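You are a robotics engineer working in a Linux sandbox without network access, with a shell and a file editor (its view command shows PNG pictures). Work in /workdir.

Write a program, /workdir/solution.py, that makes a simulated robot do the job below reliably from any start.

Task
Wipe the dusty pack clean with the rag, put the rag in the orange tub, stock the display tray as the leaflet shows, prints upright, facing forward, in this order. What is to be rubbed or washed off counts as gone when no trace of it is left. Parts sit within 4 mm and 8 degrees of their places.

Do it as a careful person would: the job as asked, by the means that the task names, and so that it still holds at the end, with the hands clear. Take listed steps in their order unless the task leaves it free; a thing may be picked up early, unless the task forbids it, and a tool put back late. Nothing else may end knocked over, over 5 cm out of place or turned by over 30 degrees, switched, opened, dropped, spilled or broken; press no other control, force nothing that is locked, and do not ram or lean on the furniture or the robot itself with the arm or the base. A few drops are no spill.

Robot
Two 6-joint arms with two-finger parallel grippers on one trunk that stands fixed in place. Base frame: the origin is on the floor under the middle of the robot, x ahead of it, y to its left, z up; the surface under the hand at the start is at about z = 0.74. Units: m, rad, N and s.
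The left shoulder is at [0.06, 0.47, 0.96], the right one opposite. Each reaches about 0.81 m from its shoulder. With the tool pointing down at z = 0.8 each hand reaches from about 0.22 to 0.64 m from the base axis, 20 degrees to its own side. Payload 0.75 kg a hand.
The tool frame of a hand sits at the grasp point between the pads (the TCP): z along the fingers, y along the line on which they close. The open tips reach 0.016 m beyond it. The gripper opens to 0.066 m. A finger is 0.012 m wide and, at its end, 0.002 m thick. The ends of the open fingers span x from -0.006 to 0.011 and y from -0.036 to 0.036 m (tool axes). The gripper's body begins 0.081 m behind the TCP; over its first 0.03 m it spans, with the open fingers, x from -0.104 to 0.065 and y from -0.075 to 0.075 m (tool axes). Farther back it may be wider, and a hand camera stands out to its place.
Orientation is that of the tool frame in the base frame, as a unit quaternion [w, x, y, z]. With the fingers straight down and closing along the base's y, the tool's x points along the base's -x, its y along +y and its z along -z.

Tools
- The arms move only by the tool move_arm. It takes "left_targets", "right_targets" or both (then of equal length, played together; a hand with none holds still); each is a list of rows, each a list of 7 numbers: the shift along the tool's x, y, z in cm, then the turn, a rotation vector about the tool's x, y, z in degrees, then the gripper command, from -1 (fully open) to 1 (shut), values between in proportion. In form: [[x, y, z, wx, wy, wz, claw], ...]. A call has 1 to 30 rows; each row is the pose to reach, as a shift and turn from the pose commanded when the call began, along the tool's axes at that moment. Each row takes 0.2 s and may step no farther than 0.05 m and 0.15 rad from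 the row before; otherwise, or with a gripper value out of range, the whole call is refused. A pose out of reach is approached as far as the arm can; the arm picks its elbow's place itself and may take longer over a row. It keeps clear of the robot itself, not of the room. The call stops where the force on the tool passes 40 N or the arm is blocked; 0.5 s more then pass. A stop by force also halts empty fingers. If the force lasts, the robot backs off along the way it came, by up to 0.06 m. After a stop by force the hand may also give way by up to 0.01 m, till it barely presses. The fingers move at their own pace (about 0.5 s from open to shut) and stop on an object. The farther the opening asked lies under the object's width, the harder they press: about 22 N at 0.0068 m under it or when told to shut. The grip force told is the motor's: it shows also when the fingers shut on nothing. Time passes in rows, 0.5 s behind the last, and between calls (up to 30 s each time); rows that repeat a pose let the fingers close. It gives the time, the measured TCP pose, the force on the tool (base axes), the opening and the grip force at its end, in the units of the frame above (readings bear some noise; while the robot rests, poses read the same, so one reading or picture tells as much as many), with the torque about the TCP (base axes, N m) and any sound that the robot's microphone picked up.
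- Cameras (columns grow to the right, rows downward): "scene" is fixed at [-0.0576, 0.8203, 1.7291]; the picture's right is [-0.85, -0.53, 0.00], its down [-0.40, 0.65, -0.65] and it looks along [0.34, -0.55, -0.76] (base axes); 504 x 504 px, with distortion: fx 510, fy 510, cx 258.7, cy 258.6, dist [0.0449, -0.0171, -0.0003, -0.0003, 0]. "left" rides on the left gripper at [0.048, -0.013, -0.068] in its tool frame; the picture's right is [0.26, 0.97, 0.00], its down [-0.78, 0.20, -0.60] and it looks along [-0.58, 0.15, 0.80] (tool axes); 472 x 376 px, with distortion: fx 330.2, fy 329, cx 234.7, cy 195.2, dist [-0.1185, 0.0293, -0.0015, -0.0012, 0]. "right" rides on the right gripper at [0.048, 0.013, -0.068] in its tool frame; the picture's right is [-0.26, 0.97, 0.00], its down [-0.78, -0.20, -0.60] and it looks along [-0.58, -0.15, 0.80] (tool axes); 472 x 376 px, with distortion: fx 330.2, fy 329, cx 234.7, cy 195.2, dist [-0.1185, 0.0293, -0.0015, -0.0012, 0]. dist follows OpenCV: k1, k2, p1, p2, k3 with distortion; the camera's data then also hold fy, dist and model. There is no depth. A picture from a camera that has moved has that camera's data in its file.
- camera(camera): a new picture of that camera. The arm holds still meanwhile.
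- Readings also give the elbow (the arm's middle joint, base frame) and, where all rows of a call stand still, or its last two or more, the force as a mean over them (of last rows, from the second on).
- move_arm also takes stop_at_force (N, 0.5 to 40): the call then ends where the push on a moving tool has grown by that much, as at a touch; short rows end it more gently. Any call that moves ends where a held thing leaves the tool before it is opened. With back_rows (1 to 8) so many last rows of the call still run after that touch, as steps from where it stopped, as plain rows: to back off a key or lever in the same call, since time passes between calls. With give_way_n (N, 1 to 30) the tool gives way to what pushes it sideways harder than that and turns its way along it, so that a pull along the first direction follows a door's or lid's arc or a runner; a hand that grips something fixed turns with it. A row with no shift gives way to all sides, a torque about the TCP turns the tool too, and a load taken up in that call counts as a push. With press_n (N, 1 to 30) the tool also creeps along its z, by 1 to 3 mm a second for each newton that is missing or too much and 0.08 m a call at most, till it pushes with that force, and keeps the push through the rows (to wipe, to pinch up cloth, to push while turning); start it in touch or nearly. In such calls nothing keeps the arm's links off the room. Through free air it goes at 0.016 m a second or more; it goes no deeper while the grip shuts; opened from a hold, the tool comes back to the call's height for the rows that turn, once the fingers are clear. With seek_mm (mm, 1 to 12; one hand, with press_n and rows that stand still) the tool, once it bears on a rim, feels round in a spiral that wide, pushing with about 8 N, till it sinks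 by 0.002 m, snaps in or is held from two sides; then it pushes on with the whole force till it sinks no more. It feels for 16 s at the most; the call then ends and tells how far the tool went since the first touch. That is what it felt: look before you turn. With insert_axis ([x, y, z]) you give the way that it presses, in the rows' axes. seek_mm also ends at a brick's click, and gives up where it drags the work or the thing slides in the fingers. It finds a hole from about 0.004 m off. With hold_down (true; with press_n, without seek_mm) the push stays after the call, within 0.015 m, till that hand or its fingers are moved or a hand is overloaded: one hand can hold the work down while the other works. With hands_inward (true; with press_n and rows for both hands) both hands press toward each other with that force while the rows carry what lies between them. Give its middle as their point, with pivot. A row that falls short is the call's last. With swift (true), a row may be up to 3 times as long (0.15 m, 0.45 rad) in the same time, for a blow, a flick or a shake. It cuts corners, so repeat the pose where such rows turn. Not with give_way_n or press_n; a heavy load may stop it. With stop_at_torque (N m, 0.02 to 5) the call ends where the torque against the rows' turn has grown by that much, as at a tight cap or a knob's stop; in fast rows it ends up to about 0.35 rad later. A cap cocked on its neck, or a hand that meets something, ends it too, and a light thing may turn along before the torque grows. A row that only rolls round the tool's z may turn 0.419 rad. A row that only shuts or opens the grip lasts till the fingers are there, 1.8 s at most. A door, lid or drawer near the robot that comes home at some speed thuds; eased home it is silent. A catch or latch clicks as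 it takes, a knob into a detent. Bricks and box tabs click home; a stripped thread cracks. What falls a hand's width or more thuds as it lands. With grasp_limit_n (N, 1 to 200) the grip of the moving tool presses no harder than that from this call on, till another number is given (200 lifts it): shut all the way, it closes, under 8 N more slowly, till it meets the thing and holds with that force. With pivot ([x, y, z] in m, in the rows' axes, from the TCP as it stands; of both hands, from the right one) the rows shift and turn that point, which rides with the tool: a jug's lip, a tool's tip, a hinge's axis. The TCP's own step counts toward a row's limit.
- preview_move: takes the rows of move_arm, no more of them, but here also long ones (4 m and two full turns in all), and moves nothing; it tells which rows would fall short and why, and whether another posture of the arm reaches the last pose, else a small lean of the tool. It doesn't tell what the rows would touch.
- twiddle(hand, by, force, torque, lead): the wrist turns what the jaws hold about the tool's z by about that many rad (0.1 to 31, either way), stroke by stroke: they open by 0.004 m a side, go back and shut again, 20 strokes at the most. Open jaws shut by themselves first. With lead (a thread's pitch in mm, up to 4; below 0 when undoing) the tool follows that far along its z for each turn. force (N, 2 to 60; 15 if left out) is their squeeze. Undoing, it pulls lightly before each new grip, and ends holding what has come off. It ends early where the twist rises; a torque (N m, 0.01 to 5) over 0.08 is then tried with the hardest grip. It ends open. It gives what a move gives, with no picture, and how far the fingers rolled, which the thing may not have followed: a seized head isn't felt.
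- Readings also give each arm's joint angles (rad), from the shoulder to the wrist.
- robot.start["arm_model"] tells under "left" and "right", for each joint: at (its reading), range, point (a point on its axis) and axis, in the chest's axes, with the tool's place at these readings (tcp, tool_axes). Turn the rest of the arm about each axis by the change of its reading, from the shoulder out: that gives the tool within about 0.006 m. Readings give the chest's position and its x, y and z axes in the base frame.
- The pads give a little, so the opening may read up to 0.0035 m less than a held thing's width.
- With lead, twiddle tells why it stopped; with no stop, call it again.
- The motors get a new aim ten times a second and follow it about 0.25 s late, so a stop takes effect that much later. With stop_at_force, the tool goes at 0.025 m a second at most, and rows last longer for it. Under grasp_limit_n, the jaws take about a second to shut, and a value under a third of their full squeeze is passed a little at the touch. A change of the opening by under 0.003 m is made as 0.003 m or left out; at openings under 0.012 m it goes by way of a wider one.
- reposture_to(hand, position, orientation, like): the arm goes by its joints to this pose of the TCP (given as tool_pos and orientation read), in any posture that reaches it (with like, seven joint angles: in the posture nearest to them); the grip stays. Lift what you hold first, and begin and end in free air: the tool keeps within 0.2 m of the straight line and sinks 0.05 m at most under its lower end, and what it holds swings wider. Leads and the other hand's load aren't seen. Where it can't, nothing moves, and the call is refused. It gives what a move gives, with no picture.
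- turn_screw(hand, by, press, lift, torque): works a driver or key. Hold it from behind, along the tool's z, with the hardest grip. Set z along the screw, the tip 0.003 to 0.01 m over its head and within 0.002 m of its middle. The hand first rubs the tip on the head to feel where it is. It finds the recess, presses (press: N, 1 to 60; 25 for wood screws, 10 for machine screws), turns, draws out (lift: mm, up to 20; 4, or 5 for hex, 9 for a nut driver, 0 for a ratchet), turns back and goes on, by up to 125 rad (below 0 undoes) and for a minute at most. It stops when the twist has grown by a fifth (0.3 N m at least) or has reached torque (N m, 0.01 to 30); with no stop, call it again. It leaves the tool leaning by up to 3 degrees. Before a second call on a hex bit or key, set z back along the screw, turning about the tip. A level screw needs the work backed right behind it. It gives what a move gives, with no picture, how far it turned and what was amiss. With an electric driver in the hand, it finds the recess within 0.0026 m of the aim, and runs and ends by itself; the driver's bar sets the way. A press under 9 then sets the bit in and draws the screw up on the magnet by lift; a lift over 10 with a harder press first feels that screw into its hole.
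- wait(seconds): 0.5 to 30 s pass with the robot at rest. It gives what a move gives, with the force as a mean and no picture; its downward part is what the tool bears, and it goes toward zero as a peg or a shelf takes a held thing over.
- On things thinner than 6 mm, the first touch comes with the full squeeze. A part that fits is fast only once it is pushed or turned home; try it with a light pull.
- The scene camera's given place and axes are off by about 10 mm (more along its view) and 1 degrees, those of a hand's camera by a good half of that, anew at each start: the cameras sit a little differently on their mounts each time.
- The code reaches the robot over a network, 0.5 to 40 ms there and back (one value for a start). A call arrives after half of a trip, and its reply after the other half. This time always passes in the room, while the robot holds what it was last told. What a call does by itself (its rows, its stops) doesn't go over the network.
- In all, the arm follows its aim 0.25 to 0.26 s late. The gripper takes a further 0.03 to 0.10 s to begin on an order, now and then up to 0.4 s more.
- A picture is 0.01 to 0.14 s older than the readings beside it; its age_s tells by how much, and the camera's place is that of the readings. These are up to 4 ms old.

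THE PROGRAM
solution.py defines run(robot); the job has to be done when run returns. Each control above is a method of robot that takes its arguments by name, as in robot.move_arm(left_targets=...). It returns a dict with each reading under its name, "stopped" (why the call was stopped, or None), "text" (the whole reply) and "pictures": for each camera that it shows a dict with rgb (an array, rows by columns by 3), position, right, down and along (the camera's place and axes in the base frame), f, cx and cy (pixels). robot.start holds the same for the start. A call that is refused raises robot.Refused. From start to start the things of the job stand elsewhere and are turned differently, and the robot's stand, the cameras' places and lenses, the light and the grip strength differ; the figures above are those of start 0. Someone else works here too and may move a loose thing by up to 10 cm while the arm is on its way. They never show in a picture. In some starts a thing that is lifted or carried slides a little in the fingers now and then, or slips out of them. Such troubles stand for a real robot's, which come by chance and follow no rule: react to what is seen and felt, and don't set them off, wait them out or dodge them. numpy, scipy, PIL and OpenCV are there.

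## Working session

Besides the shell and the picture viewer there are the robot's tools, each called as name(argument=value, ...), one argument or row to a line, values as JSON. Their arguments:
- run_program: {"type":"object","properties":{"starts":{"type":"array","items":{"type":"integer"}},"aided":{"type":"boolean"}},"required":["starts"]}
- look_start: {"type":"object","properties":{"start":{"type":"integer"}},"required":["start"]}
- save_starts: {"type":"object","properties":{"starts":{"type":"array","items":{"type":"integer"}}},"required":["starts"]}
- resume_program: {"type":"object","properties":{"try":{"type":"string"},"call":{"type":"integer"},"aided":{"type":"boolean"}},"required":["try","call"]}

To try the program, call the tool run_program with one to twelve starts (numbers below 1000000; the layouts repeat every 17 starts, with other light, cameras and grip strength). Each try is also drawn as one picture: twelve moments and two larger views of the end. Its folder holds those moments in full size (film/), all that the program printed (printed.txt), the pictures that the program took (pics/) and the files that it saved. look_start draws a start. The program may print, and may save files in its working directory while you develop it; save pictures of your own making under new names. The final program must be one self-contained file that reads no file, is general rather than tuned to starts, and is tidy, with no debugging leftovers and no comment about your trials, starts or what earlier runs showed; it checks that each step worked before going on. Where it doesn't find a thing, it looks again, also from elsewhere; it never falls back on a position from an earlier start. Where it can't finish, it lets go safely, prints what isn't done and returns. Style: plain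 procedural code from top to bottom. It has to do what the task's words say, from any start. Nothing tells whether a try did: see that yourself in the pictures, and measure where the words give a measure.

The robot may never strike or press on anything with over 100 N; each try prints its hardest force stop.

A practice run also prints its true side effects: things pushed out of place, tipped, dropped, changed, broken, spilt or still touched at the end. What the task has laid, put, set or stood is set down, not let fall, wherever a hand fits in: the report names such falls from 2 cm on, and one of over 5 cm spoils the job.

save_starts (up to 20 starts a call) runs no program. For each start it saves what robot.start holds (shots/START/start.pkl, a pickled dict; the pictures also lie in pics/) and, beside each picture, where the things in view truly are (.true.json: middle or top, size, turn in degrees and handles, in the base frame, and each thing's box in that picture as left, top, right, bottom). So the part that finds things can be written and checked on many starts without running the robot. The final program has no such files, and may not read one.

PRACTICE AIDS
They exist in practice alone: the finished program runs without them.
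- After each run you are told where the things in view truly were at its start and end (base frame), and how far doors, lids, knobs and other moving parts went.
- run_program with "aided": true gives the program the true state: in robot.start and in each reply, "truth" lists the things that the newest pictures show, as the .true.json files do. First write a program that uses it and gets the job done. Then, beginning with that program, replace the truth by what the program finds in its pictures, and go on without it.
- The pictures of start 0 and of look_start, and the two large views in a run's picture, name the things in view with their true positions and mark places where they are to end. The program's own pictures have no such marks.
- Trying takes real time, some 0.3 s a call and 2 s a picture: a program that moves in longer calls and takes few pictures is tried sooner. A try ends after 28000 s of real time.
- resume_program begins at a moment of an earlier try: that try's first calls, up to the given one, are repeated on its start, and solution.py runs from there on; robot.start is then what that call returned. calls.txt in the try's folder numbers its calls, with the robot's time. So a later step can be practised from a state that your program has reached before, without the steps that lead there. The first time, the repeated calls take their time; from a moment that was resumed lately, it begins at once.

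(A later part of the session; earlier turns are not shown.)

```bash
cd /workdir && cat src/s3_est.py
```

```text
# ---------------------------------------------------------------- what is known of arms and things

def enter(name, parent, M, spread, form=None):
    """Put a frame at M in its parent, with that spread in its 3 shifts and 3 turns."""
    if name not in S.things:
        size = len(S.x)
        S.things[name] = SimpleNamespace(at=slice(size, size + 6), form=form, arm=None)
        S.x, S.P = np.pad(S.x, (0, 6)), np.pad(S.P, (0, 6))
    thing = S.things[name]
    thing.parent, thing.pose, thing.known = parent, M, True
    S.x[thing.at] = S.P[thing.at, :] = S.P[:, thing.at] = 0
    loosen(name, spread)


def loosen(name, spread):
    at = S.things[name].at
    S.P[at, at] += np.diag(np.square(spread))


def spread_of(shifts, degrees):
    return np.r_[np.broadcast_to(shifts, 3), np.broadcast_to(degrees, 3) * DEG]


def flat(distance, degrees):
    return spread_of((distance, distance, 0), (0, 0, degrees))


def frame(name):
    """Pose of a frame, and how it twists in the room with each state of the filter."""
    if name is None:
        return np.eye(4), np.zeros((6, len(S.x)))
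    thing = S.things[name]
    M, J = frame(thing.parent)
    if thing.arm:
        flex = S.things[thing.arm + " flex"].at
        tool, points, axes = chain(thing.arm, S.q[thing.arm] + joint_errors(thing.arm, S.load[thing.arm]))
        axes = axes @ M[:3, :3].T
        J[:, thing.at] = np.vstack([np.cross(apply(M, points), axes).T, axes.T])
        J[:, flex] = J[:, thing.at] * S.load[thing.arm]
        return M @ tool, J
    M = M @ thing.pose @ nudge(S.x[thing.at])
    J[:, thing.at] = adjoint(M)
    return M, J


def where(name, within=None):
    return frame(name)[0] if within is None else inv(frame(within)[0]) @ frame(name)[0]


def joint_errors(hand, load):
    return S.x[S.things[hand + " joints"].at] + S.x[S.things[hand + " flex"].at] * load


def doubt(name, within):
    """Spread of a thing's pose against another frame, in the thing's own axes."""
    M, J = frame(name)
    J = adjoint(inv(M)) @ (J - frame(within)[1])
    return np.sqrt(np.maximum(np.diag(J @ S.P @ J.T), 0))


def hand_to(name, parent, spread):
    """From now on the thing rides with another frame."""
    (M, J), (N, K), thing = frame(name), frame(parent), S.things[name]
    F = np.eye(len(S.x))
    F[thing.at] = adjoint(inv(M)) @ (J - K)
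    S.P = F @ S.P @ F.T
    thing.parent, thing.pose, S.x[thing.at] = parent, inv(N) @ M, 0
    loosen(name, spread)


def rides_with(name, root):
    return name is not None and (name == root or rides_with(S.things[name].parent, root))


def family(root):
    return [name for name, thing in S.things.items() if thing.form and thing.known and rides_with(name, root)]


def note_arm(hand, tool):
    """Take in where the motors say the tool is; part of its error fades as the arm moves."""
    q = solve(hand, tool, S.q[hand])
    if q is not None:
        at, keep = S.things[hand].at, np.exp(-abs(q - S.q[hand]).sum() / 1.0)
        S.x[at] *= keep
        S.P[at, :] *= keep
        S.P[:, at] *= keep
        loosen(hand, spread_of(0.0004, 0.1) * np.sqrt(1 - keep ** 2))
        S.q[hand], S.load[hand] = q, gravity_torques(hand, q)


def note_reply(reply):
    S.reply = reply
    for hand in SIDE:
        note_arm(hand, read_tool(reply, hand))
        S.opening[hand] = reply[hand + "_opening"]
        for side in (-1, 1):
            S.things[f"{hand} finger {side}"].pose = shift(y=side * S.opening[hand] / 2)


def read_tool(reply, hand):
    return pose(reply[hand + "_tool_pos"], from_quaternion(reply[hand + "_orientation"]))


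def read_camera(picture):
    u, _, v = np.linalg.svd(np.array([picture["right"], picture["down"], picture["along"]]).T)
    return pose(picture["position"], u @ v)


def begin(robot):
    start = robot.start
    S.robot, S.things, S.x, S.P = robot, {}, np.zeros(0), np.zeros((0, 0))
    S.cast = dict.fromkeys(("scene", *SIDE), (0, 0))
    S.q, S.load, S.opening, S.mount, S.floor = {}, {}, {}, {}, TABLE
    S.goal, S.aim, S.heading, S.trim, S.grip, S.adrift = {}, {}, {}, {}, dict.fromkeys(SIDE, 0.066), set()
    enter("stand", None, np.eye(4), np.zeros(6), stand_shape())
    enter("scene camera", None, read_camera(start["pictures"]["scene"]), spread_of((0.01, 0.01, 0.02), 1))
    for hand in SIDE:
        S.q[hand] = np.delete(start[hand + "_joint angles"], 2)
        S.mount[hand] = inv(read_tool(start, hand)) @ read_camera(start["pictures"][hand])
        enter(hand + " base", None, np.eye(4), spread_of(0.005, 0.25))
        enter(hand + " flex", None, np.eye(4), np.array([0, 1.5, 1.5, 5, 5, 0]) / 1000)
        enter(hand + " joints", hand + " base", np.eye(4), np.array([1, 1, 1, 3, 3, 3]) * DEG)
        S.things[hand + " joints"].arm = hand
        enter(hand, hand + " joints", np.eye(4), spread_of(0.0004, 0.1))
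        enter(hand + " camera", hand, S.mount[hand], spread_of((0.004, 0.004, 0.008), 0.5))
        for side in (-1, 1):
            enter(f"{hand} finger {side}", hand, np.eye(4), np.zeros(6), shape("black", *finger_parts(side), step=2))
    note_reply(start)


# ---------------------------------------------------------------- pictures

def view_of(camera, picture):
    """A picture with its lens and, for each colour, how much every pixel has of it."""
    rgb = picture["rgb"].astype(np.float32)
    soft = cv2.GaussianBlur(rgb, (0, 0), 0.7)
    logs = np.log(soft + 6)
    blue, green = logs[..., 2] - logs[..., 0], logs[..., 1] - (logs[..., 0] + logs[..., 2]) / 2
    bright = soft.max(2)
    wood = (abs(blue + 0.52) < 0.2) & (abs(green - 0.075) < 0.06) & (bright > 110)
    if wood.mean() > 0.05:
        S.cast[camera] = np.median(blue[wood]) + 0.5, np.median(green[wood]) - 0.075
    blue, green = blue - S.cast[camera][0], green - S.cast[camera][1]
    colours = {
        "black": ramp(bright, 95, 45),
        "grey": ramp(blue, -0.15, 0.0) * ramp(blue, 0.6, 0.45) * ramp(abs(green - 0.04), 0.14, 0.1) * ramp(bright, 70, 100),
        "white": ramp(abs(blue + 0.07), 0.2, 0.13) * ramp(abs(green), 0.14, 0.08) * ramp(bright, 90, 120),
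        "blue": ramp(blue - np.interp(bright, (30, 50, 95, 135), (0.5, 0, 0, 0.6)), -0.22, 0.08) * ramp(green, -0.15, -0.05),
        "cool": ramp(blue, -0.36, -0.14) * ramp(bright, 35, 55),
        "purple": ramp(green, -0.1, -0.3) * ramp(blue, -0.45, -0.2),
        "red": np.maximum(ramp(green, -0.12, -0.3), ramp(green, 0.25, 0.35)) * ramp(blue, -0.4, -0.7),
        "orange": ramp(blue, -0.62, -0.8) * ramp(green, -0.25, -0.15) * ramp(green, 0.1, 0.05),
        "green": ramp(green, 0.09, 0.16) * ramp(abs(blue + 0.05), 0.35, 0.25) * ramp(bright, 60, 90),
        "label": ramp(blue, 0.2, 0.0) * ramp(green, -0.16, -0.06) * ramp(bright, 35, 55),
    }
    colours["red"] = cv2.morphologyEx(colours["red"], cv2.MORPH_CLOSE, np.ones((7, 7), np.uint8))
    colours["print"] = np.maximum(ramp(blue, 0.28, 0.55) * ramp(green, -0.1, 0.05), colours["purple"])
    robot = ramp(bright, 95, 75) * ramp(abs(blue), 0.35, 0.25) * ramp(abs(green), 0.16, 0.1)
    return SimpleNamespace(camera=camera + " camera", picture=picture, rgb=rgb, colours=colours, robot=robot,
                           light=cv2.GaussianBlur((rgb / 255) ** 2.2, (0, 0), 0.7), size=np.array(rgb.shape[1::-1]))


def snap(camera):
    picture = S.robot.camera(camera=camera)["pictures"][camera]
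    if camera in SIDE:
        note_arm(camera, read_camera(picture) @ inv(S.mount[camera]))
    return view_of(camera, picture)


def pixels(view, X):
    """Where points, given in the camera's frame, show; far outside if they do not."""
    p = view.picture
    x, y = np.moveaxis(X[..., :2] / np.maximum(X[..., 2:], 0.005), -1, 0)
    x, y = np.clip(x, -1.5, 1.5), np.clip(y, -1.5, 1.5)
    r = np.minimum(x * x + y * y, 1.5)
    k1, k2, p1, p2, k3 = p.get("dist", np.zeros(5))
    gain = 1 + r * (k1 + r * (k2 + r * k3))
    return np.stack([p["f"] * (x * gain + 2 * p1 * x * y + p2 * (r + 2 * x * x)) + p["cx"],
                     p.get("fy", p["f"]) * (y * gain + p1 * (r + 2 * y * y) + 2 * p2 * x * y) + p["cy"]], -1)


def in_picture(view, uv, margin=0):
    return ((uv >= margin) & (uv <= view.size - 1 - margin)).all(-1)


def sample(image, uv):
    return cv2.remap(image, uv.astype(np.float32), None, cv2.INTER_LINEAR, borderMode=cv2.BORDER_REPLICATE)


def first_hits(planes, eye, rays):
    """For each ray, at what multiple of it the first of the convex parts is met."""
    gap = -(planes[..., :3] @ eye + planes[..., 3])
    rate = (rays @ planes[..., :3].reshape(-1, 3).T).reshape(len(rays), *gap.shape) + 1e-12
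    t = gap / rate
    enters, leaves = np.where(rate < 0, t, -np.inf).max(2), np.where(rate > 0, t, np.inf).min(2)
    return np.where((enters < leaves) & (leaves > 0), enters, np.inf).min(1)


def hidden(view, X, skip=()):
    """Which points of the room the known things hide from the camera."""
    eye = where(view.camera)[:3, 3]
    rays, covered = X - eye, np.zeros(len(X), bool)
    for name in family_of_all():
        if name not in skip:
            M, form = where(name), S.things[name].form
            near = norm(np.cross(unit(rays), apply(M, form.middle) - eye), axis=1) < form.radius
            if near.any():
                reach = first_hits(form.hiding, apply(inv(M), eye), rays[near] @ M[:3, :3])
                covered[near] |= reach < 1 - 0.001 / norm(rays[near], axis=1)
    return covered


def family_of_all():
    return [name for name, thing in S.things.items() if thing.form and thing.known]


def outline(view, name):
    """The samples of a thing's outline that should show, with their outward directions."""
    form, M, C = S.things[name].form, where(name), where(view.camera)
    eye = apply(inv(M), C[:3, 3])
    rays = form.points - eye
    keep = ((form.face1 * rays).sum(1) < 0) != ((form.face2 * rays).sum(1) < 0)
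    keep &= in_picture(view, pixels(view, apply(inv(C) @ M, form.points)), 3)
    if form.front_only:
        keep &= unit(rays)[:, 1] > 0.15
    index = np.nonzero(keep)[0]
    rays, far = rays[index], norm(rays[index], axis=1)
    out = unit(np.cross(form.along[index], rays))
    out *= np.sign((out * (form.face1 + form.face2)[index]).sum(1))[:, None]
    keep = first_hits(form.planes, eye, rays) > 1 - 0.0004 / far
    for angle in (0.002, 0.008):
        keep &= np.isinf(first_hits(form.planes[:len(form.outlined)], eye, rays + out * far[:, None] * angle))
    index, out, far = index[keep], out[keep], far[keep, None]
    keep = np.ones(len(index), bool)
    for angle in (-0.008, 0.008):
        keep &= ~hidden(view, apply(M, form.points[index] + out * far * angle), [name])
    return form.points[index[keep]], form.along[index[keep]], out[keep]


def find_edges(view, name, samples, span):
    """Look along each sample's normal for the rim of the thing's colour.

    Gives the normals, how far out the rim lies in pixels, and how clear it is."""
    points, along, out = samples
    to_camera = where(name, view.camera)
    uv, ahead, beside = pixels(view, apply(to_camera, [points, points + along * 1e-4, points + out * 1e-4]))
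    normal = unit((ahead - uv)[:, ::-1] * (1, -1))
    normal *= np.sign((normal * (beside - uv)).sum(1))[:, None]
    steps = np.arange(-span - 3, span + 3.1, 0.5)
    line = uv[:, None] + steps[:, None] * normal[:, None]
    has, light = sample(view.colours[S.things[name].form.colour], line), sample(view.light, line)
    slope = norm(light[:, 7:-5] - light[:, 5:-7], axis=2) + 1e-6
    drop = np.clip(np.maximum(has[:, :-12], has[:, 3:-9]) - np.minimum(has[:, 12:], has[:, 9:-3]), 0, 1)
    if span <= 3:
        contrast = slope / (norm(light[:, 6:-6], axis=2) + 0.03)
        drop = np.maximum(drop, 0.5 * has[:, 2:-10] * ramp(contrast, 0.05, 0.12))
    drop *= in_picture(view, line[:, 6:-6], 2)
    steps, row = steps[6:-6], np.arange(len(uv))[:, None]
    best = (drop ** 2 * np.sqrt(slope / slope.max(1, keepdims=True)) * np.exp(-0.5 * (steps / span) ** 2)).argmax(1)
    clear, best = drop[row[:, 0], best], best.astype(float)
    for _ in range(2):
        around = np.clip(best.round().astype(int)[:, None] + np.arange(-3, 4), 0, len(steps) - 1)
        weight = (slope[row, around] / slope[row, around].max(1, keepdims=True)) ** 3
        best = (weight * around).sum(1) / weight.sum(1)
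    return normal, steps[0] + best / 2, np.where(clear > 0.3, clear, 0)


def adjust(view, names, spans):
    """Correct the filter so that the outlines of these things lie on the picture's edges.

    Gives how surprising the correction was, as a squared number of spreads."""
    before, size = S.x.copy(), len(S.x)
    for k, span in enumerate(spans):
        if k == 0 or (span != spans[k - 1] and spans[k - 1] > 4):
            samples = {name: outline(view, name) for name in names}
        C, K = frame(view.camera)
        H, pull = np.zeros((size, size)), np.zeros(size)
        for name in names:
            if len(samples[name][0]):
                M, J = frame(name)
                normal, offset, clear = find_edges(view, name, samples[name], span)
                X = apply(inv(C) @ M, samples[name][0])
                slope = np.c_[normal, -(normal * X[:, :2]).sum(1) / X[:, 2]] * view.picture["f"] / X[:, 2:]
                slope = slope @ (inv(M) @ C)[:3, :3].T
                rows = np.c_[slope, np.cross(samples[name][0], slope)]
                noise = max(0.7, span / 4)
                weight = clear / noise ** 2 / (1 + (offset / noise) ** 2)
                h, g = rows.T @ (rows * weight[:, None]), rows.T @ (weight * offset)
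                floor = inv(np.eye(6) + h @ np.diag(spread_of(0.0001, 0.05) ** 2))
                J = adjoint(inv(M)) @ (J - K)
                H += J.T @ floor @ h @ J
                pull += J.T @ floor @ g
        gain = inv(np.eye(size) + H @ S.P)
        force = gain @ (pull + H @ (S.x - before))
        S.x = before + S.P @ force
    S.P = S.P @ gain
    S.P = (S.P + S.P.T) / 2
    return force @ (S.x - before)


def agreement(view, names):
    """How many outline samples of these things should show, and the share that does."""
    fits = [np.zeros(0)]
    for name in names:
        samples = outline(view, name)
        if len(samples[0]):
            _, offset, clear = find_edges(view, name, samples, 3)
            slack = S.things[name].form.slack * view.picture["f"] / norm(where(name, view.camera)[:3, 3])
            fits.append((clear > 0) & (abs(offset) < 1.2 + slack))
    fits = np.concatenate(fits)
    return len(fits), fits.sum() / max(len(fits), 1)


def remember():
    return S.x.copy(), S.P.copy(), {name: dict(vars(thing)) for name, thing in S.things.items()}


def restore(memory):
    S.x, S.P = memory[0].copy(), memory[1].copy()
    for name, fields in memory[2].items():
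        vars(S.things[name]).update(fields)


def spans_for(view, members):
    """Search widths in pixels, from what is in doubt down to the finest."""
    widest = 0
    for name in members:
        spread, form = doubt(name, view.camera), S.things[name].form
        far = max(norm(apply(where(name, view.camera), form.middle)), 0.08)
        lever = norm(form.middle) + form.radius / 2
        widest = max(widest, 2.5 * (spread[:3].max() + lever * spread[3:].max()) * view.picture["f"] / far)
    return [span for span in (40, 40, 28, 20, 14, 10, 10, 7, 5, 5) if span < widest + 3] + [3, 3, 3]


def lock_on(view, name, members, least, spans=None):
    """Fit the members' outlines, and keep the result only if the picture bears it out."""
    memory = remember()
    surprise = adjust(view, members, spans or spans_for(view, members))
    count, share = agreement(view, members)
    if count >= least and share >= 0.7 and surprise < 30 + 3 * len(members):
        return count * share
    restore(memory)
    return 0


def search(view, name, members, reach, yaws, cell):
    """The best places and yaws of a standing thing, by the colours of its members' silhouettes."""
    root, C = where(name), where(view.camera)
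    eye, steps, found = C[:3, 3], np.round(np.broadcast_to(reach, 2) / cell).astype(int), []
    upright = on_table(*root[:2, 3], 0)
    layers = []
    for member in members:
        form, inside = S.things[member].form, where(member, name)
        corners = [apply(inside, part) for part in form.sought]
        height = TABLE + np.vstack(corners)[:, 2].mean()
        half = int((1.15 * norm(np.vstack(corners)[:, :2], axis=1).max() + 0.04) / cell)
        gx, gy = np.meshgrid(*(np.arange(-n - half, n + half + 1) * cell for n in steps), indexing="ij")
        X = np.stack([gx + root[0, 3], gy + root[1, 3], np.full(gx.shape, height)], -1)
        uv = pixels(view, apply(inv(C), X))
        has = sample(view.colours[form.colour], uv) * in_picture(view, uv)
        lacks = (1 - has) * (1 - sample(view.robot, uv)) * in_picture(view, uv)
        layers.append((corners, height, half, has.astype(np.float32), (has - form.strict * lacks).astype(np.float32)))
    for yaw in yaws:
        score = 0
        for corners, height, half, has, evidence in layers:
            mask = np.zeros((2 * half + 1, 2 * half + 1), np.uint8)
            for part in corners:
                rays = apply(upright @ rz(yaw), part) - eye
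                spots = (eye + rays * (height - eye[2]) / np.minimum(rays[:, 2:], -0.02) - root[:3, 3]) / cell + half
                cv2.fillConvexPoly(mask, cv2.convexHull((spots[:, 1::-1] * 16).astype(np.int32)), 1, shift=4)
            ring = cv2.dilate(mask, np.ones((7, 7), np.uint8)) - cv2.dilate(mask, np.ones((3, 3), np.uint8))
            score += (cv2.matchTemplate(evidence, mask.astype(np.float32), cv2.TM_CCORR)
                      - form.apart * cv2.matchTemplate(has, ring.astype(np.float32), cv2.TM_CCORR)) / max(mask.sum(), 1)
        spot = np.unravel_index(score.argmax(), score.shape)
        found.append((score.max() / len(layers), *(root[:2, 3] + (np.array(spot) - steps) * cell), yaw))
    return sorted(found, reverse=True)


def fingers(hand):
    return [f"{hand} finger {side}" for side in (-1, 1)]
```

```bash
cd /workdir && cat src/s4_motion.py src/s5_find.py
```

```text
# ---------------------------------------------------------------- room for the arms

def skin(x0, x1, y0, y1, z0, z1, gap=14):
    """Points on a box given in mm."""
    axes = [np.linspace(a, b, int(np.ceil((b - a) / gap)) + 1) for a, b in ((x0, x1), (y0, y1), (z0, z1))]
    grid = np.stack(np.meshgrid(*axes), -1).reshape(-1, 3)
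    return grid[((grid == (x0, y0, z0)) | (grid == (x1, y1, z1))).any(1)] / 1000


BODY = {hand: np.vstack([skin(-20, 20, -75, 75, -112, -81), skin(-106, -50, -23, 23, -150, -108),
                         skin(30, 64, -13 * side - 12, -13 * side + 12, -88, -64),
                         skin(-32, 32, -28, 28, -215, -81, 20)]) for hand, side in SIDE.items()}
FINGER = np.array([(x, y, z) for z in (16, 8, 0, -10, -22, -36, -50, -66, -80) for t in [min(16 - z, 80) / 46]
                   for x in (-1.5 - 16 * t, 3.5 - 3 * t, 8.6 + 9.3 * t) for y in (4.3 * t, 1.6 + 20 * t)]) / 1000


def true_tool(hand, q):
    M = chain(hand, q + joint_errors(hand, gravity_torques(hand, q)))[0]
    return where(hand + " base") @ M @ nudge(S.x[S.things[hand].at])


def angles_for(hand, M, near=None):
    """Motor angles that truly bring the tool to M, or None."""
    q = solve(hand, inv(where(hand + " base")) @ M @ inv(nudge(S.x[S.things[hand].at])), near)
    if q is not None:
        q = q - joint_errors(hand, gravity_torques(hand, q))
        if (q > LOWEST + 0.04).all() and (q < HIGHEST - 0.02).all() and 0.42 < q[2] < 2.85 and q[4] > 0.12:
            return q
    return None


def hand_points(hand, opening, load=True):
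    """Points, in the tool's frame, on the hand and on what it holds."""
    points = [BODY[hand]] + [(FINGER + (0, opening / 2, 0)) * (1, side, 1) for side in (-1, 1)]
    for name in family(hand) if load else []:
        if name not in fingers(hand):
            points.append(apply(where(name, hand), S.things[name].form.skin))
    return np.vstack(points)


def obstacles(hand, skip=(), arms=True):
    """What stands in this hand's way: the things it does not hold, and the other arm."""
    things = [(inv(where(name)), S.things[name].form) for name in family_of_all()
              if name not in (*skip, *fingers(OTHER[hand])) and not rides_with(name, hand)]
    return things, arm_points(OTHER[hand], S.q[OTHER[hand]], S.opening[OTHER[hand]]) if arms else None


def arm_points(hand, q, opening):
    """Points on a hand, and points along the middle of its arm's links."""
    joints = chain(hand, q)[1]
    return (apply(true_tool(hand, q), hand_points(hand, opening, False)),
            np.vstack([np.linspace(joints[0], joints[2], 9), np.linspace(joints[2], joints[4], 11)]))


def clearance(hand, q, points, around, close=0.0):
    """The least distance of the hand and forearm from the table and the obstacles.

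    The ends of the fingers may come closer than the rest by that much."""
    things, other = around
    joints = chain(hand, q)[1]
    X = np.vstack([apply(true_tool(hand, q), points), np.linspace(joints[2], joints[4], 11)])
    thick = np.r_[-close * (points[:, 2] > -0.04), np.full(11, 0.04)]
    least = min((X[:, 2] - thick).min() - S.floor, cdist(X[:-11], np.linspace(joints[0], joints[2], 7)).min() - 0.05)
    for into, form in things:
        local = apply(into, X)
        near = norm(local - form.middle, axis=1) - thick < form.radius + min(least, 0.04)
        if near.any():
            gaps = (form.solid[..., :3] @ local[near].T + form.solid[..., 3:]).max(1).min(0)
            least = min(least, (gaps - thick[near]).min())
    if other:
        least = min(least, (cdist(X, other[1]).min(1) - thick).min() - 0.04)
        if norm(X.mean(0) - other[0].mean(0)) < 0.5:
            least = min(least, (cdist(X, other[0]).min(1) - thick).min() - 0.003)
    return least


# ---------------------------------------------------------------- moving

SAG = np.array([0, 2.7, 3, 14, 11, 0]) / 1000
FRICTION = np.array([5, 3, 2.5, 2.3, 1.8, 5]) / 1000
LOADED_FRICTION = np.array([0, 1.2, 1.3, 0, 0, 0]) / 1000


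def aim_for(hand, q):
    """The angles to command so that the soft joints come to rest at q."""
    load = gravity_torques(hand, q)
    return q - SAG * load + S.heading[hand] * (FRICTION + LOADED_FRICTION * abs(load)) + S.trim[hand]


def take_control(hand):
    """Command the pose the hand is in, so that the command is known."""
    S.goal[hand], S.heading[hand], S.trim[hand] = S.q[hand].copy(), np.zeros(6), np.zeros(6)
    aim = aim_for(hand, S.q[hand])
    S.aim[hand] = chain(hand, aim)[0]
    try:
        note_reply(S.robot.reposture_to(hand=hand, position=S.aim[hand][:3, 3].tolist(),
                                        orientation=to_quaternion(S.aim[hand]), like=np.insert(aim, 2, 0).tolist()))
        S.adrift.discard(hand)
    except S.robot.Refused:
        S.adrift.add(hand)


def send(hand, aims, grips=None, **options):
    """Play tool poses as rows, cut to the size and number that a call takes."""
    rows, last = [], S.aim[hand]
    for aim, opening in zip(aims, grips or [S.grip[hand]] * len(aims)):
        d = nudge_of(inv(last) @ aim)
        count = int(max(norm(d[:3]) / 0.048, norm(d[3:]) / 0.14)) + 1
        rows += [(last @ nudge(d * (k + 1) / count), opening) for k in range(count)]
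        last = aim
    while rows:
        targets = []
        while rows and len(targets) < 30:
            d = nudge_of(inv(S.aim[hand]) @ rows[0][0])
            if norm(d[3:]) > 2.8:
                break
            last, S.grip[hand] = rows.pop(0)
            targets.append([*(d[:3] * 100).tolist(), *(d[3:] / DEG).tolist(), 1 - S.grip[hand] / 0.033])
        reply = S.robot.move_arm(**{hand + "_targets": targets}, **options)
        S.aim[hand] = last
        note_reply(reply)
        if reply["stopped"] or "out of reach" in reply["text"]:
            take_control(hand)
            if "left the tool" in reply["text"]:
                raise Dropped(hand)
            raise Trouble(f"the {hand} arm stopped: {reply['stopped'] or 'out of reach'}")
    if hand in S.adrift:
        take_control(hand)


def follow(hand, path, opening=None):
    """Run through motor angles, one set a row."""
    aims = []
    for q in path:
        step = q - S.goal[hand]
        S.heading[hand] = np.clip(S.heading[hand] + step / 0.0015, -1, 1)
        S.trim[hand] *= np.exp(-abs(step).sum() / 0.3)
        S.goal[hand] = q
        aims.append(chain(hand, aim_for(hand, q))[0])
    send(hand, aims, None if opening is None else [opening] * len(aims))


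def set_grip(hand, opening):
    send(hand, [S.aim[hand]] * 2, [opening] * 2)


def pinch(hand, force):
    """Shut the fingers with at most that force; gives the opening they stop at."""
    send(hand, [S.aim[hand]] * 2, [0] * 2, grasp_limit_n=force)
    return S.opening[hand]


def line(hand, goal, speed, start=None):
    """Motor angles along a straight line of the tool, or None where it leaves the reach."""
    q = S.goal[hand] if start is None else start
    A = true_tool(hand, q)
    d = nudge_of(inv(A) @ goal)
    count = int(max(norm(d[:3]), 0.25 * norm(d[3:])) / (0.2 * speed)) + 1
    path = [q]
    for k in range(count):
        q = angles_for(hand, A @ nudge(d * (k + 1) / count), q)
        if q is None or abs(q - path[-1]).max() > 0.5:
            return None
        path.append(q)
    return path[1:]


def glide(hand, goals, speed=0.06, opening=None):
    """Move the tool in straight lines through true poses."""
    path = [S.goal[hand]]
    for goal in goals:
        part = line(hand, goal, speed, path[-1])
        if part is None:
            raise Trouble(f"the {hand} arm cannot reach that far")
        path += part
    follow(hand, path[1:], opening)


def settle(hand, goal, point=(0, 0, 0), within=0.0012, tries=4):
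    """Correct the joints until a point that rides with the tool is where the goal puts it."""
    for k in range(tries + 1):
        miss = norm(apply(where(hand), point) - apply(goal, point))
        q = angles_for(hand, goal, S.goal[hand])
        if miss < within or k == tries or q is None:
            return miss
        error = q - S.q[hand]
        reverse = (error * S.heading[hand] < 0) & (abs(error) > 0.002)
        S.heading[hand] = np.where(reverse, np.sign(error), S.heading[hand])
        S.trim[hand] += np.clip(np.where(reverse, 0.3, 0.7) * (S.goal[hand] - S.q[hand]), -0.015, 0.015)
        S.goal[hand] = q
        send(hand, [chain(hand, aim_for(hand, q))[0]])


def swing(corners):
    """Motor angles along straight lines in joint space, gentle at the ends of each."""
    path = []
    for a, b in zip(corners, corners[1:]):
        count = int(max(abs(b - a)[:3].max() / 0.055, abs(b - a)[3:].sum() / 0.12)) + 1
        path += [a + (b - a) * (k + 1) / count for k in range(count)]
    return path


def route(hand, q, opening=None, margin=0.02, start=None):
    """A clear way to these motor angles, over the things if need be; None if there is none."""
    start = S.goal[hand] if start is None else start
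    points = hand_points(hand, max(S.opening[hand], opening or 0))
    around = obstacles(hand)
    ends = [clearance(hand, end, points, around) - 0.002 for end in (start, q)]
    up, fold = np.array([0, -1, 0, 0, 1, 0]), np.array([0, -1, 0.8, 0, 0.2, 0])
    for rise in [up * 0, up * 0.1, up * 0.2, fold * 0.3, up * 0.35, fold * 0.3 + up * 0.2, up * 0.5, fold * 0.6 + up * 0.3]:
        lifted = [np.clip(end + rise, LOWEST + 0.1, HIGHEST - 0.05) for end in (start, q)]
        path = swing([start, *lifted, q] if rise.any() else [start, q])
        for k, step in enumerate(path):
            need = min(margin, ends[0] + 0.04 * abs(step - start).max(), ends[1] + 0.04 * abs(step - q).max())
            if clearance(hand, step, points, around) < need:
                break
        else:
            return path
    return None


def travel(hand, M, opening=None):
    q = angles_for(hand, M)
    path = None if q is None else route(hand, q, opening)
    if path is None:
        raise Trouble(f"no clear way for the {hand} arm")
    follow(hand, path, opening)


def park(hand):
    travel(hand, shift(0.33, 0.47 * SIDE[hand], 1.06) @ DOWN)


def slant(azimuth, dip):
    """The direction with that bearing, that many degrees below the level."""
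    return np.array([np.cos(azimuth) * np.cos(dip * DEG), np.sin(azimuth) * np.cos(dip * DEG), -np.sin(dip * DEG)])


def strain(q):
    """How awkward a posture is."""
    return (4 * max(0.9 - q[2], 0) + 2 * max(0.5 - q[4], 0) + 2 * max(q[4] - 1.9, 0)
            + max(abs(q[3]) - 1.0, 0) + 2 * max(abs(q[5]) - 2.4, 0))


def aim_camera(hand, target, distance, direction, opening=0.066):
    """Bring the hand's camera to see the target along that direction, clear of the fingers."""
    C = where(hand + " camera", hand)
    sight = C[:3, :3] @ unit(np.array([0, -0.2 if opening > 0.05 else -0.33, 1]))
    axis = np.cross(sight, direction)
    level = turn(unit(axis) * np.arctan2(norm(axis), sight @ direction))
    choices = []
    for roll in np.arange(0, 360, 15) * DEG:
        R = turn(direction * roll) @ level
        q = angles_for(hand, pose(target - distance * direction - R @ C[:3, 3], R))
        if q is not None:
            choices.append((strain(q) + 0.25 * abs(q - S.goal[hand]).sum() + 2 * R[2, 2], tuple(q)))
    points, around = hand_points(hand, opening), obstacles(hand)
    for _, q in sorted(choices)[:8]:
        if clearance(hand, np.array(q), points, around) > 0.025:
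            path = route(hand, np.array(q), opening)
            if path:
                follow(hand, path + path[-1:], opening if opening > 0.05 else None)
                return True
    return False



# ---------------------------------------------------------------- finding the things

ANY_YAW, FACING = np.arange(0, 360, 7.5), np.arange(-135, -44, 3)
STANDING = {  # the hand that looks, from how far, yaws to try, turns that look alike, outline samples needed
    "tray": ("right", 0.33, ANY_YAW, (0, 90, 180, 270), 100),
    "blue rack": ("right", 0.28, ANY_YAW, (0, 180), 70),
    "purple rack": ("right", 0.28, ANY_YAW, (0, 180), 70),
    "block": ("right", 0.3, FACING, (0,), 25),
    "tub": ("left", 0.28, ANY_YAW[:12], (0,), 60),
    "carton": ("left", 0.33, np.arange(-130, -25, 1.5), (0,), 60),
}
PACKS = [f"pack {k}" for k in range(8)]
CARDS = {"sign": ("red", 90, 65, 100, 150), "purple ticket": ("cool", -100, 28, 25, 60),
         "blue ticket": ("cool", -20, 28, 25, 60)}
TABLE_MIDDLE, TABLE_HALF = (0.52, -0.11), (0.32, 0.6)
SWEEP = {"left": [(0.54, 0.2), (0.35, 0.3), (0.6, 0.42), (0.5, 0.0)],
         "right": [(0.35, -0.38), (0.48, -0.12), (0.56, -0.4), (0.45, -0.62), (0.33, -0.15)]}
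LIKELY = 0.05


def slot(k, x=0.0):
    """How a pack rests in the k-th slot from the front of a rack, or of the carton's lane at x."""
    return shift(x, 0.036 * k - 0.0444, 0.064) @ rx(-15 * DEG)


def list_things():
    """Enter every thing of the job with its shape, none of them found yet."""
    holders = [box(x - 12, x + 12, -4, 4, 12, 33) for _, x, *_ in CARDS.values()]
    forms = {"tray": tray_shape(), "tub": tub_shape(), "leaflet": leaflet_shape(),
             "blue rack": shape("blue", rack_parts()), "purple rack": shape("purple", rack_parts()),
             "block": shape(None, [], [box(-120, 120, -30, 30, 0, 12)] + holders),
             "carton": shape(None, [], rack_parts(-50) + rack_parts(50))}
    for name, form in forms.items():
        enter(name, None, on_table(*TABLE_MIDDLE, 0), np.zeros(6), form)
    for k, name in enumerate(PACKS):
        enter(name, "carton", slot(k % 4, 0.05 if k > 3 else -0.05),
              spread_of((0.001, 0.0007, 0.0003), (1, 0.3, 0.5)), pack_shape())
    for name, (colour, x, *size) in CARDS.items():
        enter(name, "block", shift(x / 1000, 0, 0.015), spread_of(0.0006, (2, 1, 1.5)), card_shape(colour, *size))
    for name in forms:
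        mark(name, False)


def mark(root, known):
    for name, thing in S.things.items():
        if rides_with(name, root):
            thing.known = known


def members(root):
    """The parts of a thing, itself among them, whose outlines can be fitted."""
    return [name for name, thing in S.things.items() if rides_with(name, root) and thing.form and thing.form.outlined]


def put(name, x, y, yaw, spread):
    enter(name, None, on_table(x, y, yaw), spread)
    mark(name, True)


def middle_of(name):
    return np.mean([apply(where(member), S.things[member].form.middle) for member in members(name)], 0)


def seek(view, name, reach, yaws, cell):
    """The score, place and yaw of a standing thing's best match in a view."""
    if name == "carton":
        return search(view, name, members(name), reach, yaws * DEG, 0.002)[0]
    return search(view, name, members(name)[:1], reach, yaws * DEG, cell)[0]


def guess(view, name, reach, yaws):
    """Move a lost thing to its likeliest place in this view; gives how likely that is."""
    score, x, y, yaw = seek(view, name, reach, yaws, 0.006)
    if score > LIKELY:
        put(name, x, y, yaw, flat(0.03, 10))
        mark(name, False)
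    return score


def acquire(view, name, reach=0.15):
    """Seek a thing round its supposed place, and fit each of the poses that look alike."""
    _, _, yaws, alike, least = STANDING[name]
    _, x, y, yaw = seek(view, name, reach, yaws, 0.003)
    memory, fits = remember(), []
    for turned in alike:
        put(name, x, y, yaw + turned * DEG, flat(0.04, 20))
        spans = [5, 5, 4, 4, 3, 3, 3] if name == "carton" else [14, 14, 10, 10, 7, 7, 5, 5, 3, 3, 3]
        fits.append((lock_on(view, name, members(name), least, spans), remember()))
        restore(memory)
    score, fitted = max(fits, key=lambda fit: fit[0])
    if score:
        restore(fitted)
    return score


def look(hand, name, turned=0, dip=62, farther=1.0, target=None):
    """Aim a hand's camera at a thing, about along its bearing from the shoulder, and take a picture."""
    target = middle_of(name) if target is None else target
    bearing = np.arctan2(*(target - SHOULDER[hand])[1::-1])
    if name == "carton":
        bearing, dip = 0.7 * wrap(yaw_of(where(name)) + np.pi / 2) - 0.2, dip - 12
    distance = STANDING[name][1] * farther if name in STANDING else 0.28 * farther
    for more, steeper, scale in ((0, 0, 1), (0, -14, 1.1), (0, 15, 1), (25, -5, 1.1), (-25, -5, 1.1), (0, 27, 1.2), (0, -22, 1.4)):
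        if aim_camera(hand, target, distance * scale, slant(bearing + (turned + more) * DEG, dip + steeper)):
            break
    return snap(hand)


def find(name, seen_before=True):
    """Find a standing thing afresh: where it was last seen, by the scene camera, or by sweeping the table."""
    hand, _, yaws, _, _ = STANDING[name]
    hints = ["last seen"] * seen_before + ["scene"] * (name not in ("block", "carton")) + SWEEP[hand]
    S.floor = TABLE + 0.15
    try:
        for hint in hints:
            mark(name, False)
            if hint != "last seen":
                put(name, *(TABLE_MIDDLE if hint == "scene" else hint), -np.pi / 2, flat(0.1, 30))
                mark(name, False)
                view = snap("scene") if hint == "scene" else look(hand, name, 0, 66, 1.3, np.array([*hint, 0.8]))
                if guess(view, name, TABLE_HALF if hint == "scene" else 0.3, yaws) < LIKELY:
                    continue
            for turned in (0, -30, 30):
                view = look(hand, name, turned)
                if acquire(view, name):
                    return study(view, [name])
                if guess(view, name, 0.2, yaws) < LIKELY:
                    break
    finally:
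        S.floor = TABLE + 0.15 * (not all(S.things[other].known for other in STANDING))
    raise Trouble(f"the {name} is nowhere to be seen")


def study(view, skip=()):
    """Fit all standing things that show; gives the names of those that fit."""
    return [name for name in STANDING if name in skip or (S.things[name].known and S.things[name].parent is None
            and lock_on(view, name, members(name), STANDING[name][4] / 2))]


def check(name, hand=None, turned=0, dip=62):
    """Look at a standing thing, and find it again if it is no longer where it was."""
    if not members(name):
        return
    view = look(hand or STANDING[name][0], name, turned, dip)
    if lock_on(view, name, members(name), STANDING[name][4] / 2):
        study(view, [name])
    else:
        find(name)


def find_leaflet(view):
    mark("leaflet", guess(view, "leaflet", TABLE_HALF, FACING) > 0.4)


def survey(start):
    """Learn how cameras and joints are off, and where everything stands."""
    list_things()
    S.floor = TABLE + 0.15
    find_leaflet(view_of("scene", start["pictures"]["scene"]))
    for hand in SIDE:
        adjust(view_of(hand, start["pictures"][hand]), fingers(hand), [40, 40, 30, 20, 14, 10, 6, 4, 3, 3])
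        take_control(hand)
    for hand in SIDE:
        park(hand)
    for name in STANDING:
        if name == "carton":
            park("right")
            for turned, dip in ((0, 55), (-35, 48), (30, 48)):
                check("tray", "left", turned, dip)
        find(name, False)
        check(name, turned=30, dip=52)
    park("left")
    view = snap("scene")
    if study(view):
        find_leaflet(view)
    S.home = {name: where(name) for name in STANDING}
```

```bash
cd /workdir && cat src/s6_grip.py src/s7_wipe.py
```

```text
# ---------------------------------------------------------------- ways to take hold

TIP = np.array([0.0035, 0, 0.016])
LANES = {"purple": -0.052, "blue": 0.052}


def grasp(point, lean=0, pitch=0, flip=0):
    """A tool pose, in a thing's frame, with the fingertips at that point and closing along its y.

    The hand leans so many degrees to the thing's right, and pitches so many to its front."""
    return pose(point) @ rx(pitch * DEG) @ ry(lean * DEG) @ DOWN @ rz(flip * np.pi) @ pose(-TIP)


def rack_grasps():
    """Across two neighbouring fins."""
    return [(abs(lean) / 50 + abs(pitch + 4) / 25, grasp((0, y, 0.039), lean, pitch, flip))
            for y in (-0.016, 0.02) for lean in range(-50, 51, 10) for pitch in (4, -4, -14) for flip in (0, 1)]


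def pack_grasps(hand):
    """By the upper corner on the hand's own side, which leaves the other corner to the other hand."""
    side = -SIDE[hand]
    return [(abs(lean - 35) / 30 + (pitch / 16) ** 2, grasp((0.016 * side, 0, 0.032), lean * side, pitch, flip))
            for lean in (25, 35, 45, 55) for pitch in (0, 8, 15, 22) for flip in (0, 1)]


def card_grasps(name):
    top = CARDS[name][-1] / 1000
    aside = 0.03 * (name == "sign")
    return [(abs(lean) / 50, grasp((aside * np.sin(lean * DEG), 0, top - 0.018), lean, 0, flip))
            for lean in range(-30, 61, 10) for flip in (0, 1)]


def rim_grasps():
    """On the tray's rim, along its flaring wall."""
    places = [rz(k * np.pi / 2) @ shift(x, -reach) for k, reach in enumerate((0.098, 0.112) * 2) for x in (-0.07, 0, 0.07)]
    return [(abs(lean) / 50 + norm(place[:2, 3]) * 10, place @ grasp((0, 0, 0.034), lean, 13, flip))
            for place in places for lean in (-30, -15, 0, 15, 30, 45) for flip in (0, 1)]


def fin_grasps():
    """On the front fin of one of the carton's lanes."""
    return [(abs(lean) / 50 + abs(pitch + 12) / 20, grasp((x, -0.0715, 0.034), lean, pitch, flip))
            for x in (-0.03, 0.03, -0.05, 0.05) for lean in range(-50, 31, 10) for pitch in (-12, -4) for flip in (0, 1)]


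def burden(hand, poses):
    """The worst strain over tool poses; infinite if one is out of reach."""
    worst = 0
    for M in poses:
        q = angles_for(hand, M)
        if q is None:
            return np.inf
        worst = max(worst, strain(q))
    return worst


def room(hand, poses, opening, around):
    points = hand_points(hand, opening, False)
    return min(clearance(hand, angles_for(hand, M), points, around, 0.008) for M in poses)


def ranked(hand, grasps, places, opening, skip=()):
    """The grasps that serve at all these poses of a thing, the best first."""
    around = obstacles(hand, skip, False)
    options = [(cost + burden(hand, [M @ G for M in places]), G) for cost, G in grasps]
    for cost, G in sorted(options, key=lambda option: option[0]):
        if cost < np.inf and room(hand, [M @ G for M in places], opening, around) > 0.008:
            yield G


def choose(hand, name, grasps, places, opening, skip=()):
    for G in ranked(hand, grasps, places, opening, [name, *skip]):
        return G
    raise Trouble(f"the {hand} hand has no way to hold the {name}")


# ---------------------------------------------------------------- taking, watching and letting go

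def root_of(name):
    parent = S.things[name].parent
    return name if parent is None else root_of(parent)


def confirm(view, name):
    """Fit a standing thing; where the view shows that it has been moved, find it and break off."""
    loosen(name, flat(0.0005, 0.3))
    least = STANDING[name][4] / 2
    if lock_on(view, name, members(name), least):
        return True
    count, share = agreement(view, members(name))
    if count >= least and share < 0.35:
        raise Moved(name)
    return False


def refit(view, name, pivot, least=30):
    """Fit a thing that may have slid or turned about a point, in the plane of the pads."""
    if lock_on(view, name, [name], least):
        return True
    points, _, out = outline(view, name)
    if len(points) < least:
        return False
    colour, to_camera, scores = view.colours[S.things[name].form.colour], where(name, view.camera), []
    slides = np.array([(x, 0, z) for x in np.arange(-5, 6) for z in np.arange(-7, 4)]) * 0.0028
    for tilt in np.array([0, -8, 8, -16, 16]) * DEG:
        for angle in np.arange(-39, 40, 3) * DEG:
            D = pose(pivot) @ rx(tilt) @ ry(angle) @ pose(-pivot)
            inner, outer = (sample(colour, pixels(view, apply(to_camera @ D, points + out * side + slides[:, None])))
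                            for side in (-0.0017, 0.0017))
            score = (inner - outer).mean(1)
            scores.append((score.max(), D @ pose(slides[score.argmax()])))
    memory = remember()
    for _, D in sorted(scores, key=lambda entry: -entry[0])[:5]:
        thing = S.things[name]
        enter(name, thing.parent, where(name, thing.parent) @ D, spread_of((0.004, 0.003, 0.004), (5, 4, 5)))
        if lock_on(view, name, [name], least, [10, 10, 7, 7, 5, 5, 3, 3, 3]):
            return True
        restore(memory)
    return False


def pinch_point(name, hand):
    return apply(where(hand, name), TIP)


def unsettle(name, hand, distance, degrees):
    """A held thing may have shifted and turned about the fingertips."""
    A, at = adjoint(pose(pinch_point(name, hand))), S.things[name].at
    S.P[at, at] += A @ np.diag(spread_of(distance, degrees) ** 2) @ A.T


def face(hand, M, point, flatter=0):
    """Turn the hand's camera to a point in the frame M, from its front and the hand's own side.

    Goes from one standpoint to the next as long as it is asked to."""
    standpoints = [(35, 32, 0.25), (10, 32, 0.25), (50, 32, 0.25), (20, 42, 0.25), (35, 45, 0.27), (60, 25, 0.25),
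                   (50, 45, 0.29), (0, 42, 0.25), (-20, 40, 0.25), (-45, 35, 0.27)]
    for aside, dip, distance in standpoints:
        if aim_camera(hand, apply(M, point), distance, slant(yaw_of(M) + (90 - SIDE[hand] * aside) * DEG, dip - flatter)):
            yield snap(hand)


def inspect(name, hand, views):
    """Measure, from the next standpoint that serves, how a thing sits in the fingers."""
    for _, view in zip(range(4), views):
        if refit(view, name, pinch_point(name, hand)):
            return view
    raise Trouble(f"the {name} is not seen in the {hand} hand")


def close_on(hand, name, G, force, entry):
    """Go down round a thing, true from the height where the fingers pass its top, and grip it."""
    glide(hand, [where(name) @ shift(z=entry) @ G])
    settle(hand, where(name) @ shift(z=entry) @ G, TIP, 0.0015, 2)
    glide(hand, [where(name) @ G], 0.04)
    settle(hand, where(name) @ G, TIP, 0.0015, 1)
    return pinch(hand, force)


def seize(name, hand, G, degrees):
    """From now on the thing rides with the fingers, which have centred it between them."""
    aside = (pinch_point(name, hand) - apply(G, TIP))[1]
    enter(name, hand, where(name, hand) @ shift(y=aside), np.zeros(6))
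    unsettle(name, hand, (0.0015, 0.0005, 0.0015), degrees)


def tool_for(name, hand, M):
    """The tool pose that brings the held thing to M."""
    return M @ where(hand, name)


def bring(name, hand, M, point, speed=0.05, within=0.0008, tries=3):
    """Move a held thing straight to M, and true up one of its points."""
    glide(hand, [tool_for(name, hand, M)], speed)
    return settle(hand, tool_for(name, hand, M), apply(where(name, hand), point), within, tries)


def let_go(name, hand, parent, opening, rise):
    set_grip(hand, opening)
    hand_to(name, parent, spread_of(0.001, 1.5))
    glide(hand, [where(name) @ shift(z=rise) @ where(hand, name)])


# ---------------------------------------------------------------- sliding the tray and the carton within reach

def gap_round(name, M, around):
    """The least distance of a thing at M from the obstacles."""
    X, least = apply(M, S.things[name].form.skin[::3]), np.inf
    for into, form in around:
        local = apply(into, X)
        local = local[norm(local - form.middle, axis=1) < form.radius + 0.03]
        if len(local):
            least = min(least, (form.solid[..., :3] @ local.T + form.solid[..., 3:]).max(1).min())
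    return least


def way_to(name, goal):
    return [between(where(name), goal, share) for share in np.linspace(0, 1, 7)]


def slide(name, hand, grasps, goal):
    """Drag a standing thing over the table, then see where it is."""
    way, up, opening = way_to(name, goal), shift(z=0.05), 0.032
    around = obstacles(hand, arms=False)
    grasps = [(cost, G) for cost, G in grasps if burden(hand, [way[0] @ G]) < np.inf
              and room(hand, [way[0] @ G], opening, around) > 0.005]
    G = choose(hand, name, grasps, [way[0] @ up, *way, goal @ up], opening, family(name))
    travel(hand, way[0] @ up @ G, opening)
    confirm(snap(hand), name)
    width = close_on(hand, name, G, 24, 0.026)
    note("slide", name, width, show(G), show(inv(way[0]) @ goal))
    glide(hand, [M @ G for M in way_to(name, goal)[1:]], 0.03)
    M = where(hand) @ inv(G)
    put(name, *M[:2, 3], yaw_of(M), flat(0.006, 4))
    set_grip(hand, opening)
    glide(hand, [up @ where(hand)])
    check(name, hand)
    note("slid", show(inv(goal) @ where(name)))


def bring_within_reach(name, hand, grasps, tools):
    """Slide and turn a thing as little as will do for the hand to reach these tool poses on it."""
    wrists = np.array([apply(M, (0, 0, -HAND)) for M in tools])

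    def stretch(M):
        return norm(apply(M, wrists) - SHOULDER[hand], axis=1).max()

    if not tools or stretch(where(name)) < 0.594:
        return
    check(name, hand)
    here, around, options = where(name), obstacles(hand, family(name), False)[0], []
    for dx, dy, angle in np.mgrid[-0.07:0.031:0.01, -0.07:0.071:0.01, -51:52:3].reshape(3, -1).T:
        M = shift(dx, dy) @ here @ rz(angle * DEG)
        options.append((max(stretch(M) - 0.575, 0) * 100 + (np.hypot(dx, dy) / 0.08) ** 2 + (angle / 50) ** 2, M))
    for _, M in sorted(options, key=lambda option: option[0]):
        if all(gap_round(name, step, around) > 0.012 for step in way_to(name, M)[:1:-1]):
            slide(name, hand, grasps, M)
            if stretch(where(name)) > max(0.594, stretch(M) + 0.01):
                raise Trouble(f"the {name} has not followed")
            return
    raise Trouble(f"there is no room to move the {name}")


def put_back(name, hand, grasps):
    """Slide a thing back to where it stood at first, unless it is close to that."""
    def astray():
        d = nudge_of(inv(S.home[name]) @ where(name))
        return norm(d[:3]) > 0.03 or norm(d[3:]) > 20 * DEG

    if astray():
        slide(name, hand, grasps, S.home[name])
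        if astray():
            raise Trouble(f"the {name} is not back in its place")


# ---------------------------------------------------------------- the rag

DUSTY = "pack 4"


def green_patch(view, height=0.012):
    """The points at that height over the table that the rag covers in this view, and whether all of it shows."""
    X = np.stack([*np.mgrid[0.15:0.85:0.003, -0.3:0.62:0.003], np.full((234, 307), TABLE + height)], -1)
    uv = pixels(view, apply(inv(where(view.camera)), X))
    blind = ~in_picture(view, uv, 2) | (sample(view.colours["black"], uv) > 0.8)
    green = (sample(view.colours["green"], uv) > 0.5) & ~blind
    count, labels = cv2.connectedComponents(cv2.morphologyEx(np.uint8(green), cv2.MORPH_CLOSE, np.ones((5, 5))))
    sizes = [(labels == k).sum() * 0.003 ** 2 for k in range(count)]
    fitting = [k for k in range(1, count) if 0.001 < sizes[k] < 0.03]
    if not fitting:
        return None, False
    patch = labels == max(fitting, key=sizes.__getitem__)
    return X[patch], (blind & (cv2.dilate(np.uint8(patch), np.ones((5, 5))) > 0)).sum() < 12


def find_rag(hint=None):
    """Gives the rag's middle and the bearing of its long side."""
    for hint in [hint, *SWEEP["left"]]:
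        points = green_patch(snap("scene"))[0] if hint is None else np.array([[*hint[:2], TABLE]])
        for farther in (1.0, 1.15, 1.4):
            if points is not None:
                points, whole = green_patch(look("left", "rag", 0, 80, farther, points.mean(0)))
                if whole or (points is not None and farther > 1.3):
                    long_side = np.linalg.eigh(np.cov(points[:, :2].T))[1][:, -1]
                    return points.mean(0), np.arctan2(long_side[1], long_side[0])
    raise Trouble("the rag is nowhere to be seen")


def take_rag():
    middle, bearing = find_rag()
    turns = (0, 180, 20, -20, 160, 200, 45, -45, 135, 225, 90, 270)
    grasps = [(2 * abs(np.sin(turned * DEG)), rz(turned * DEG) @ grasp((0, 0, 0.004))) for turned in turns]
    spot = on_table(*middle[:2], bearing - np.pi / 2)
    M = spot @ choose("left", "rag", grasps, [spot @ shift(z=0.012), spot @ shift(z=0.16)], 0.05)
    travel("left", shift(z=0.07) @ M, 0.05)
    points = green_patch(snap("left"))[0]
    if points is None or (norm(points[:, :2] - middle[:2], axis=1) < 0.02).sum() < 70:
        raise Trouble("the rag has been moved")
    glide("left", [shift(z=0.012) @ M])
    settle("left", shift(z=0.012) @ M, within=0.002, tries=2)
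    glide("left", [M], 0.03)
    pinch("left", 200)
    S.rag_held = True
    glide("left", [shift(z=0.17) @ M])
    note("rag lifted")
    if S.opening["left"] < 0.001:
        raise Dropped("left")


def face_of(view, pack):
    """The brightness of a pack's upper front as seen square on, against its mean."""
    z, x = np.mgrid[0.036:-0.008:-0.0005, -0.03:0.03:0.0005]
    X = np.stack([x, np.full(x.shape, -0.007), z], -1)
    face = sample(view.rgb, pixels(view, apply(where(pack, view.camera), X))).mean(2)
    logs = np.log(cv2.GaussianBlur(face, (0, 0), 6) + 10)
    return logs - logs.mean()


def watch_dust():
    """Station the right camera where it sees the dusty pack past the wiping hand."""
    M = where(DUSTY)
    for aside, dip, distance in ((60, 26, 0.32), (65, 20, 0.34), (70, 25, 0.36)):
        if aim_camera("right", apply(M, (0, 0, 0.02)), distance, slant(yaw_of(M) + (90 + aside) * DEG, dip)):
            return
    raise Trouble("the dusty pack cannot be watched")


def see_dust():
    loosen("carton", flat(0.003, 1.2))
    view = snap("right")
    confirm(view, "carton")
    return face_of(view, DUSTY)


def rubbing(x, z, gap):
    """The tool pose with the fingertips that far off a spot of the pack's bulging front."""
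    sunk = 0.25 * max(abs(x) - 0.02, 0) + 0.25 * max(z - 0.03, 0)
    return grasp((x, sunk - 0.009 - gap, z), 0, 65)


def strokes(across):
    xs, zs = np.linspace(-0.03, 0.03, 7), np.linspace(0.042, -0.005, 6)
    if across:
        return [(x, z) for k, z in enumerate(zs) for x in xs[::(-1) ** k * 2]]
    return [(x, z) for k, x in enumerate(xs) for z in zs[[0, 2, 5]][::(-1) ** k]]


def wipe():
    """Rub a little deeper each time, until the pack has had several firm passes and its face changes no more."""
    watch_dust()
    before = see_dust()
    S.dust = before if S.dust is None else S.dust
    if not S.rag_held:
        take_rag()
    aside, gap, firm = rubbing(-0.03, 0.04, 0.06), 0.012, 0
    travel("left", shift(z=0.07) @ where(DUSTY) @ aside)
    glide("left", [where(DUSTY) @ aside], 0.1)
    settle("left", where(DUSTY) @ aside, TIP, 0.0015, 2)
    for passes in range(9):
        stood = where(DUSTY)
        glide("left", [stood @ rubbing(x, z, gap) for x, z in strokes(passes % 2 == 0)] + [stood @ aside])
        after = see_dust()
        gave = max((inv(stood) @ where(DUSTY))[1, 3], 0)
        change, cleared = (np.percentile(after - earlier, 95) for earlier in (before, S.dust))
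        note("wiped", gap, f"{change:.3f} {cleared:.3f}", gave)
        firm += gave > 0.002 or gap < 0.0055 or firm > 0
        if firm >= 4 and change < 0.35 * cleared:
            break
        before, gap = after, max(gap + gave - (0.002 if firm else 0.0035), 0.001)
    else:
        print("The wiping shows no clear end in the pictures.")
    glide("left", [shift(z=0.09) @ where("left")], 0.12)


def rag_in_tub():
    view = look("left", "tub", 0, 85)
    confirm(view, "tub")
    points = green_patch(view, 0.03)[0]
    share = 0 if points is None else (abs(apply(inv(where("tub")), points)[:, :2]).max(1) < 0.08).mean()
    note("rag in tub", str(share))
    return share > 0.97


def put_rag_away():
    """Lay the rag into the tub, drawing it along the diagonal so that it does not heap up against a wall."""
    if not S.rag_held:
        if rag_in_tub():
            return
        take_rag()
    view = snap("scene")
    if not lock_on(view, "tub", ["tub"], 30):
        acquire(view, "tub")
    spots = [where("tub") @ shift(along, along, z) for along, z in ((-0.015, 0.17), (-0.015, 0.09), (0.02, 0.022))]
    turns = [rz(k * np.pi / 4) @ grasp((0, 0, 0)) for k in range(8)]
    G = choose("left", "rag", [(norm(turn_of(inv(where("left")) @ spots[0] @ G)), G) for G in turns], spots, 0.04)
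    travel("left", spots[0] @ G)
    glide("left", [spot @ G for spot in spots[1:]])
    set_grip("left", 0.04)
    S.rag_held = False
    glide("left", [shift(z=0.13) @ spots[-1] @ G], 0.1)
    if not rag_in_tub():
        raise Trouble("the rag is not in the tub")
```

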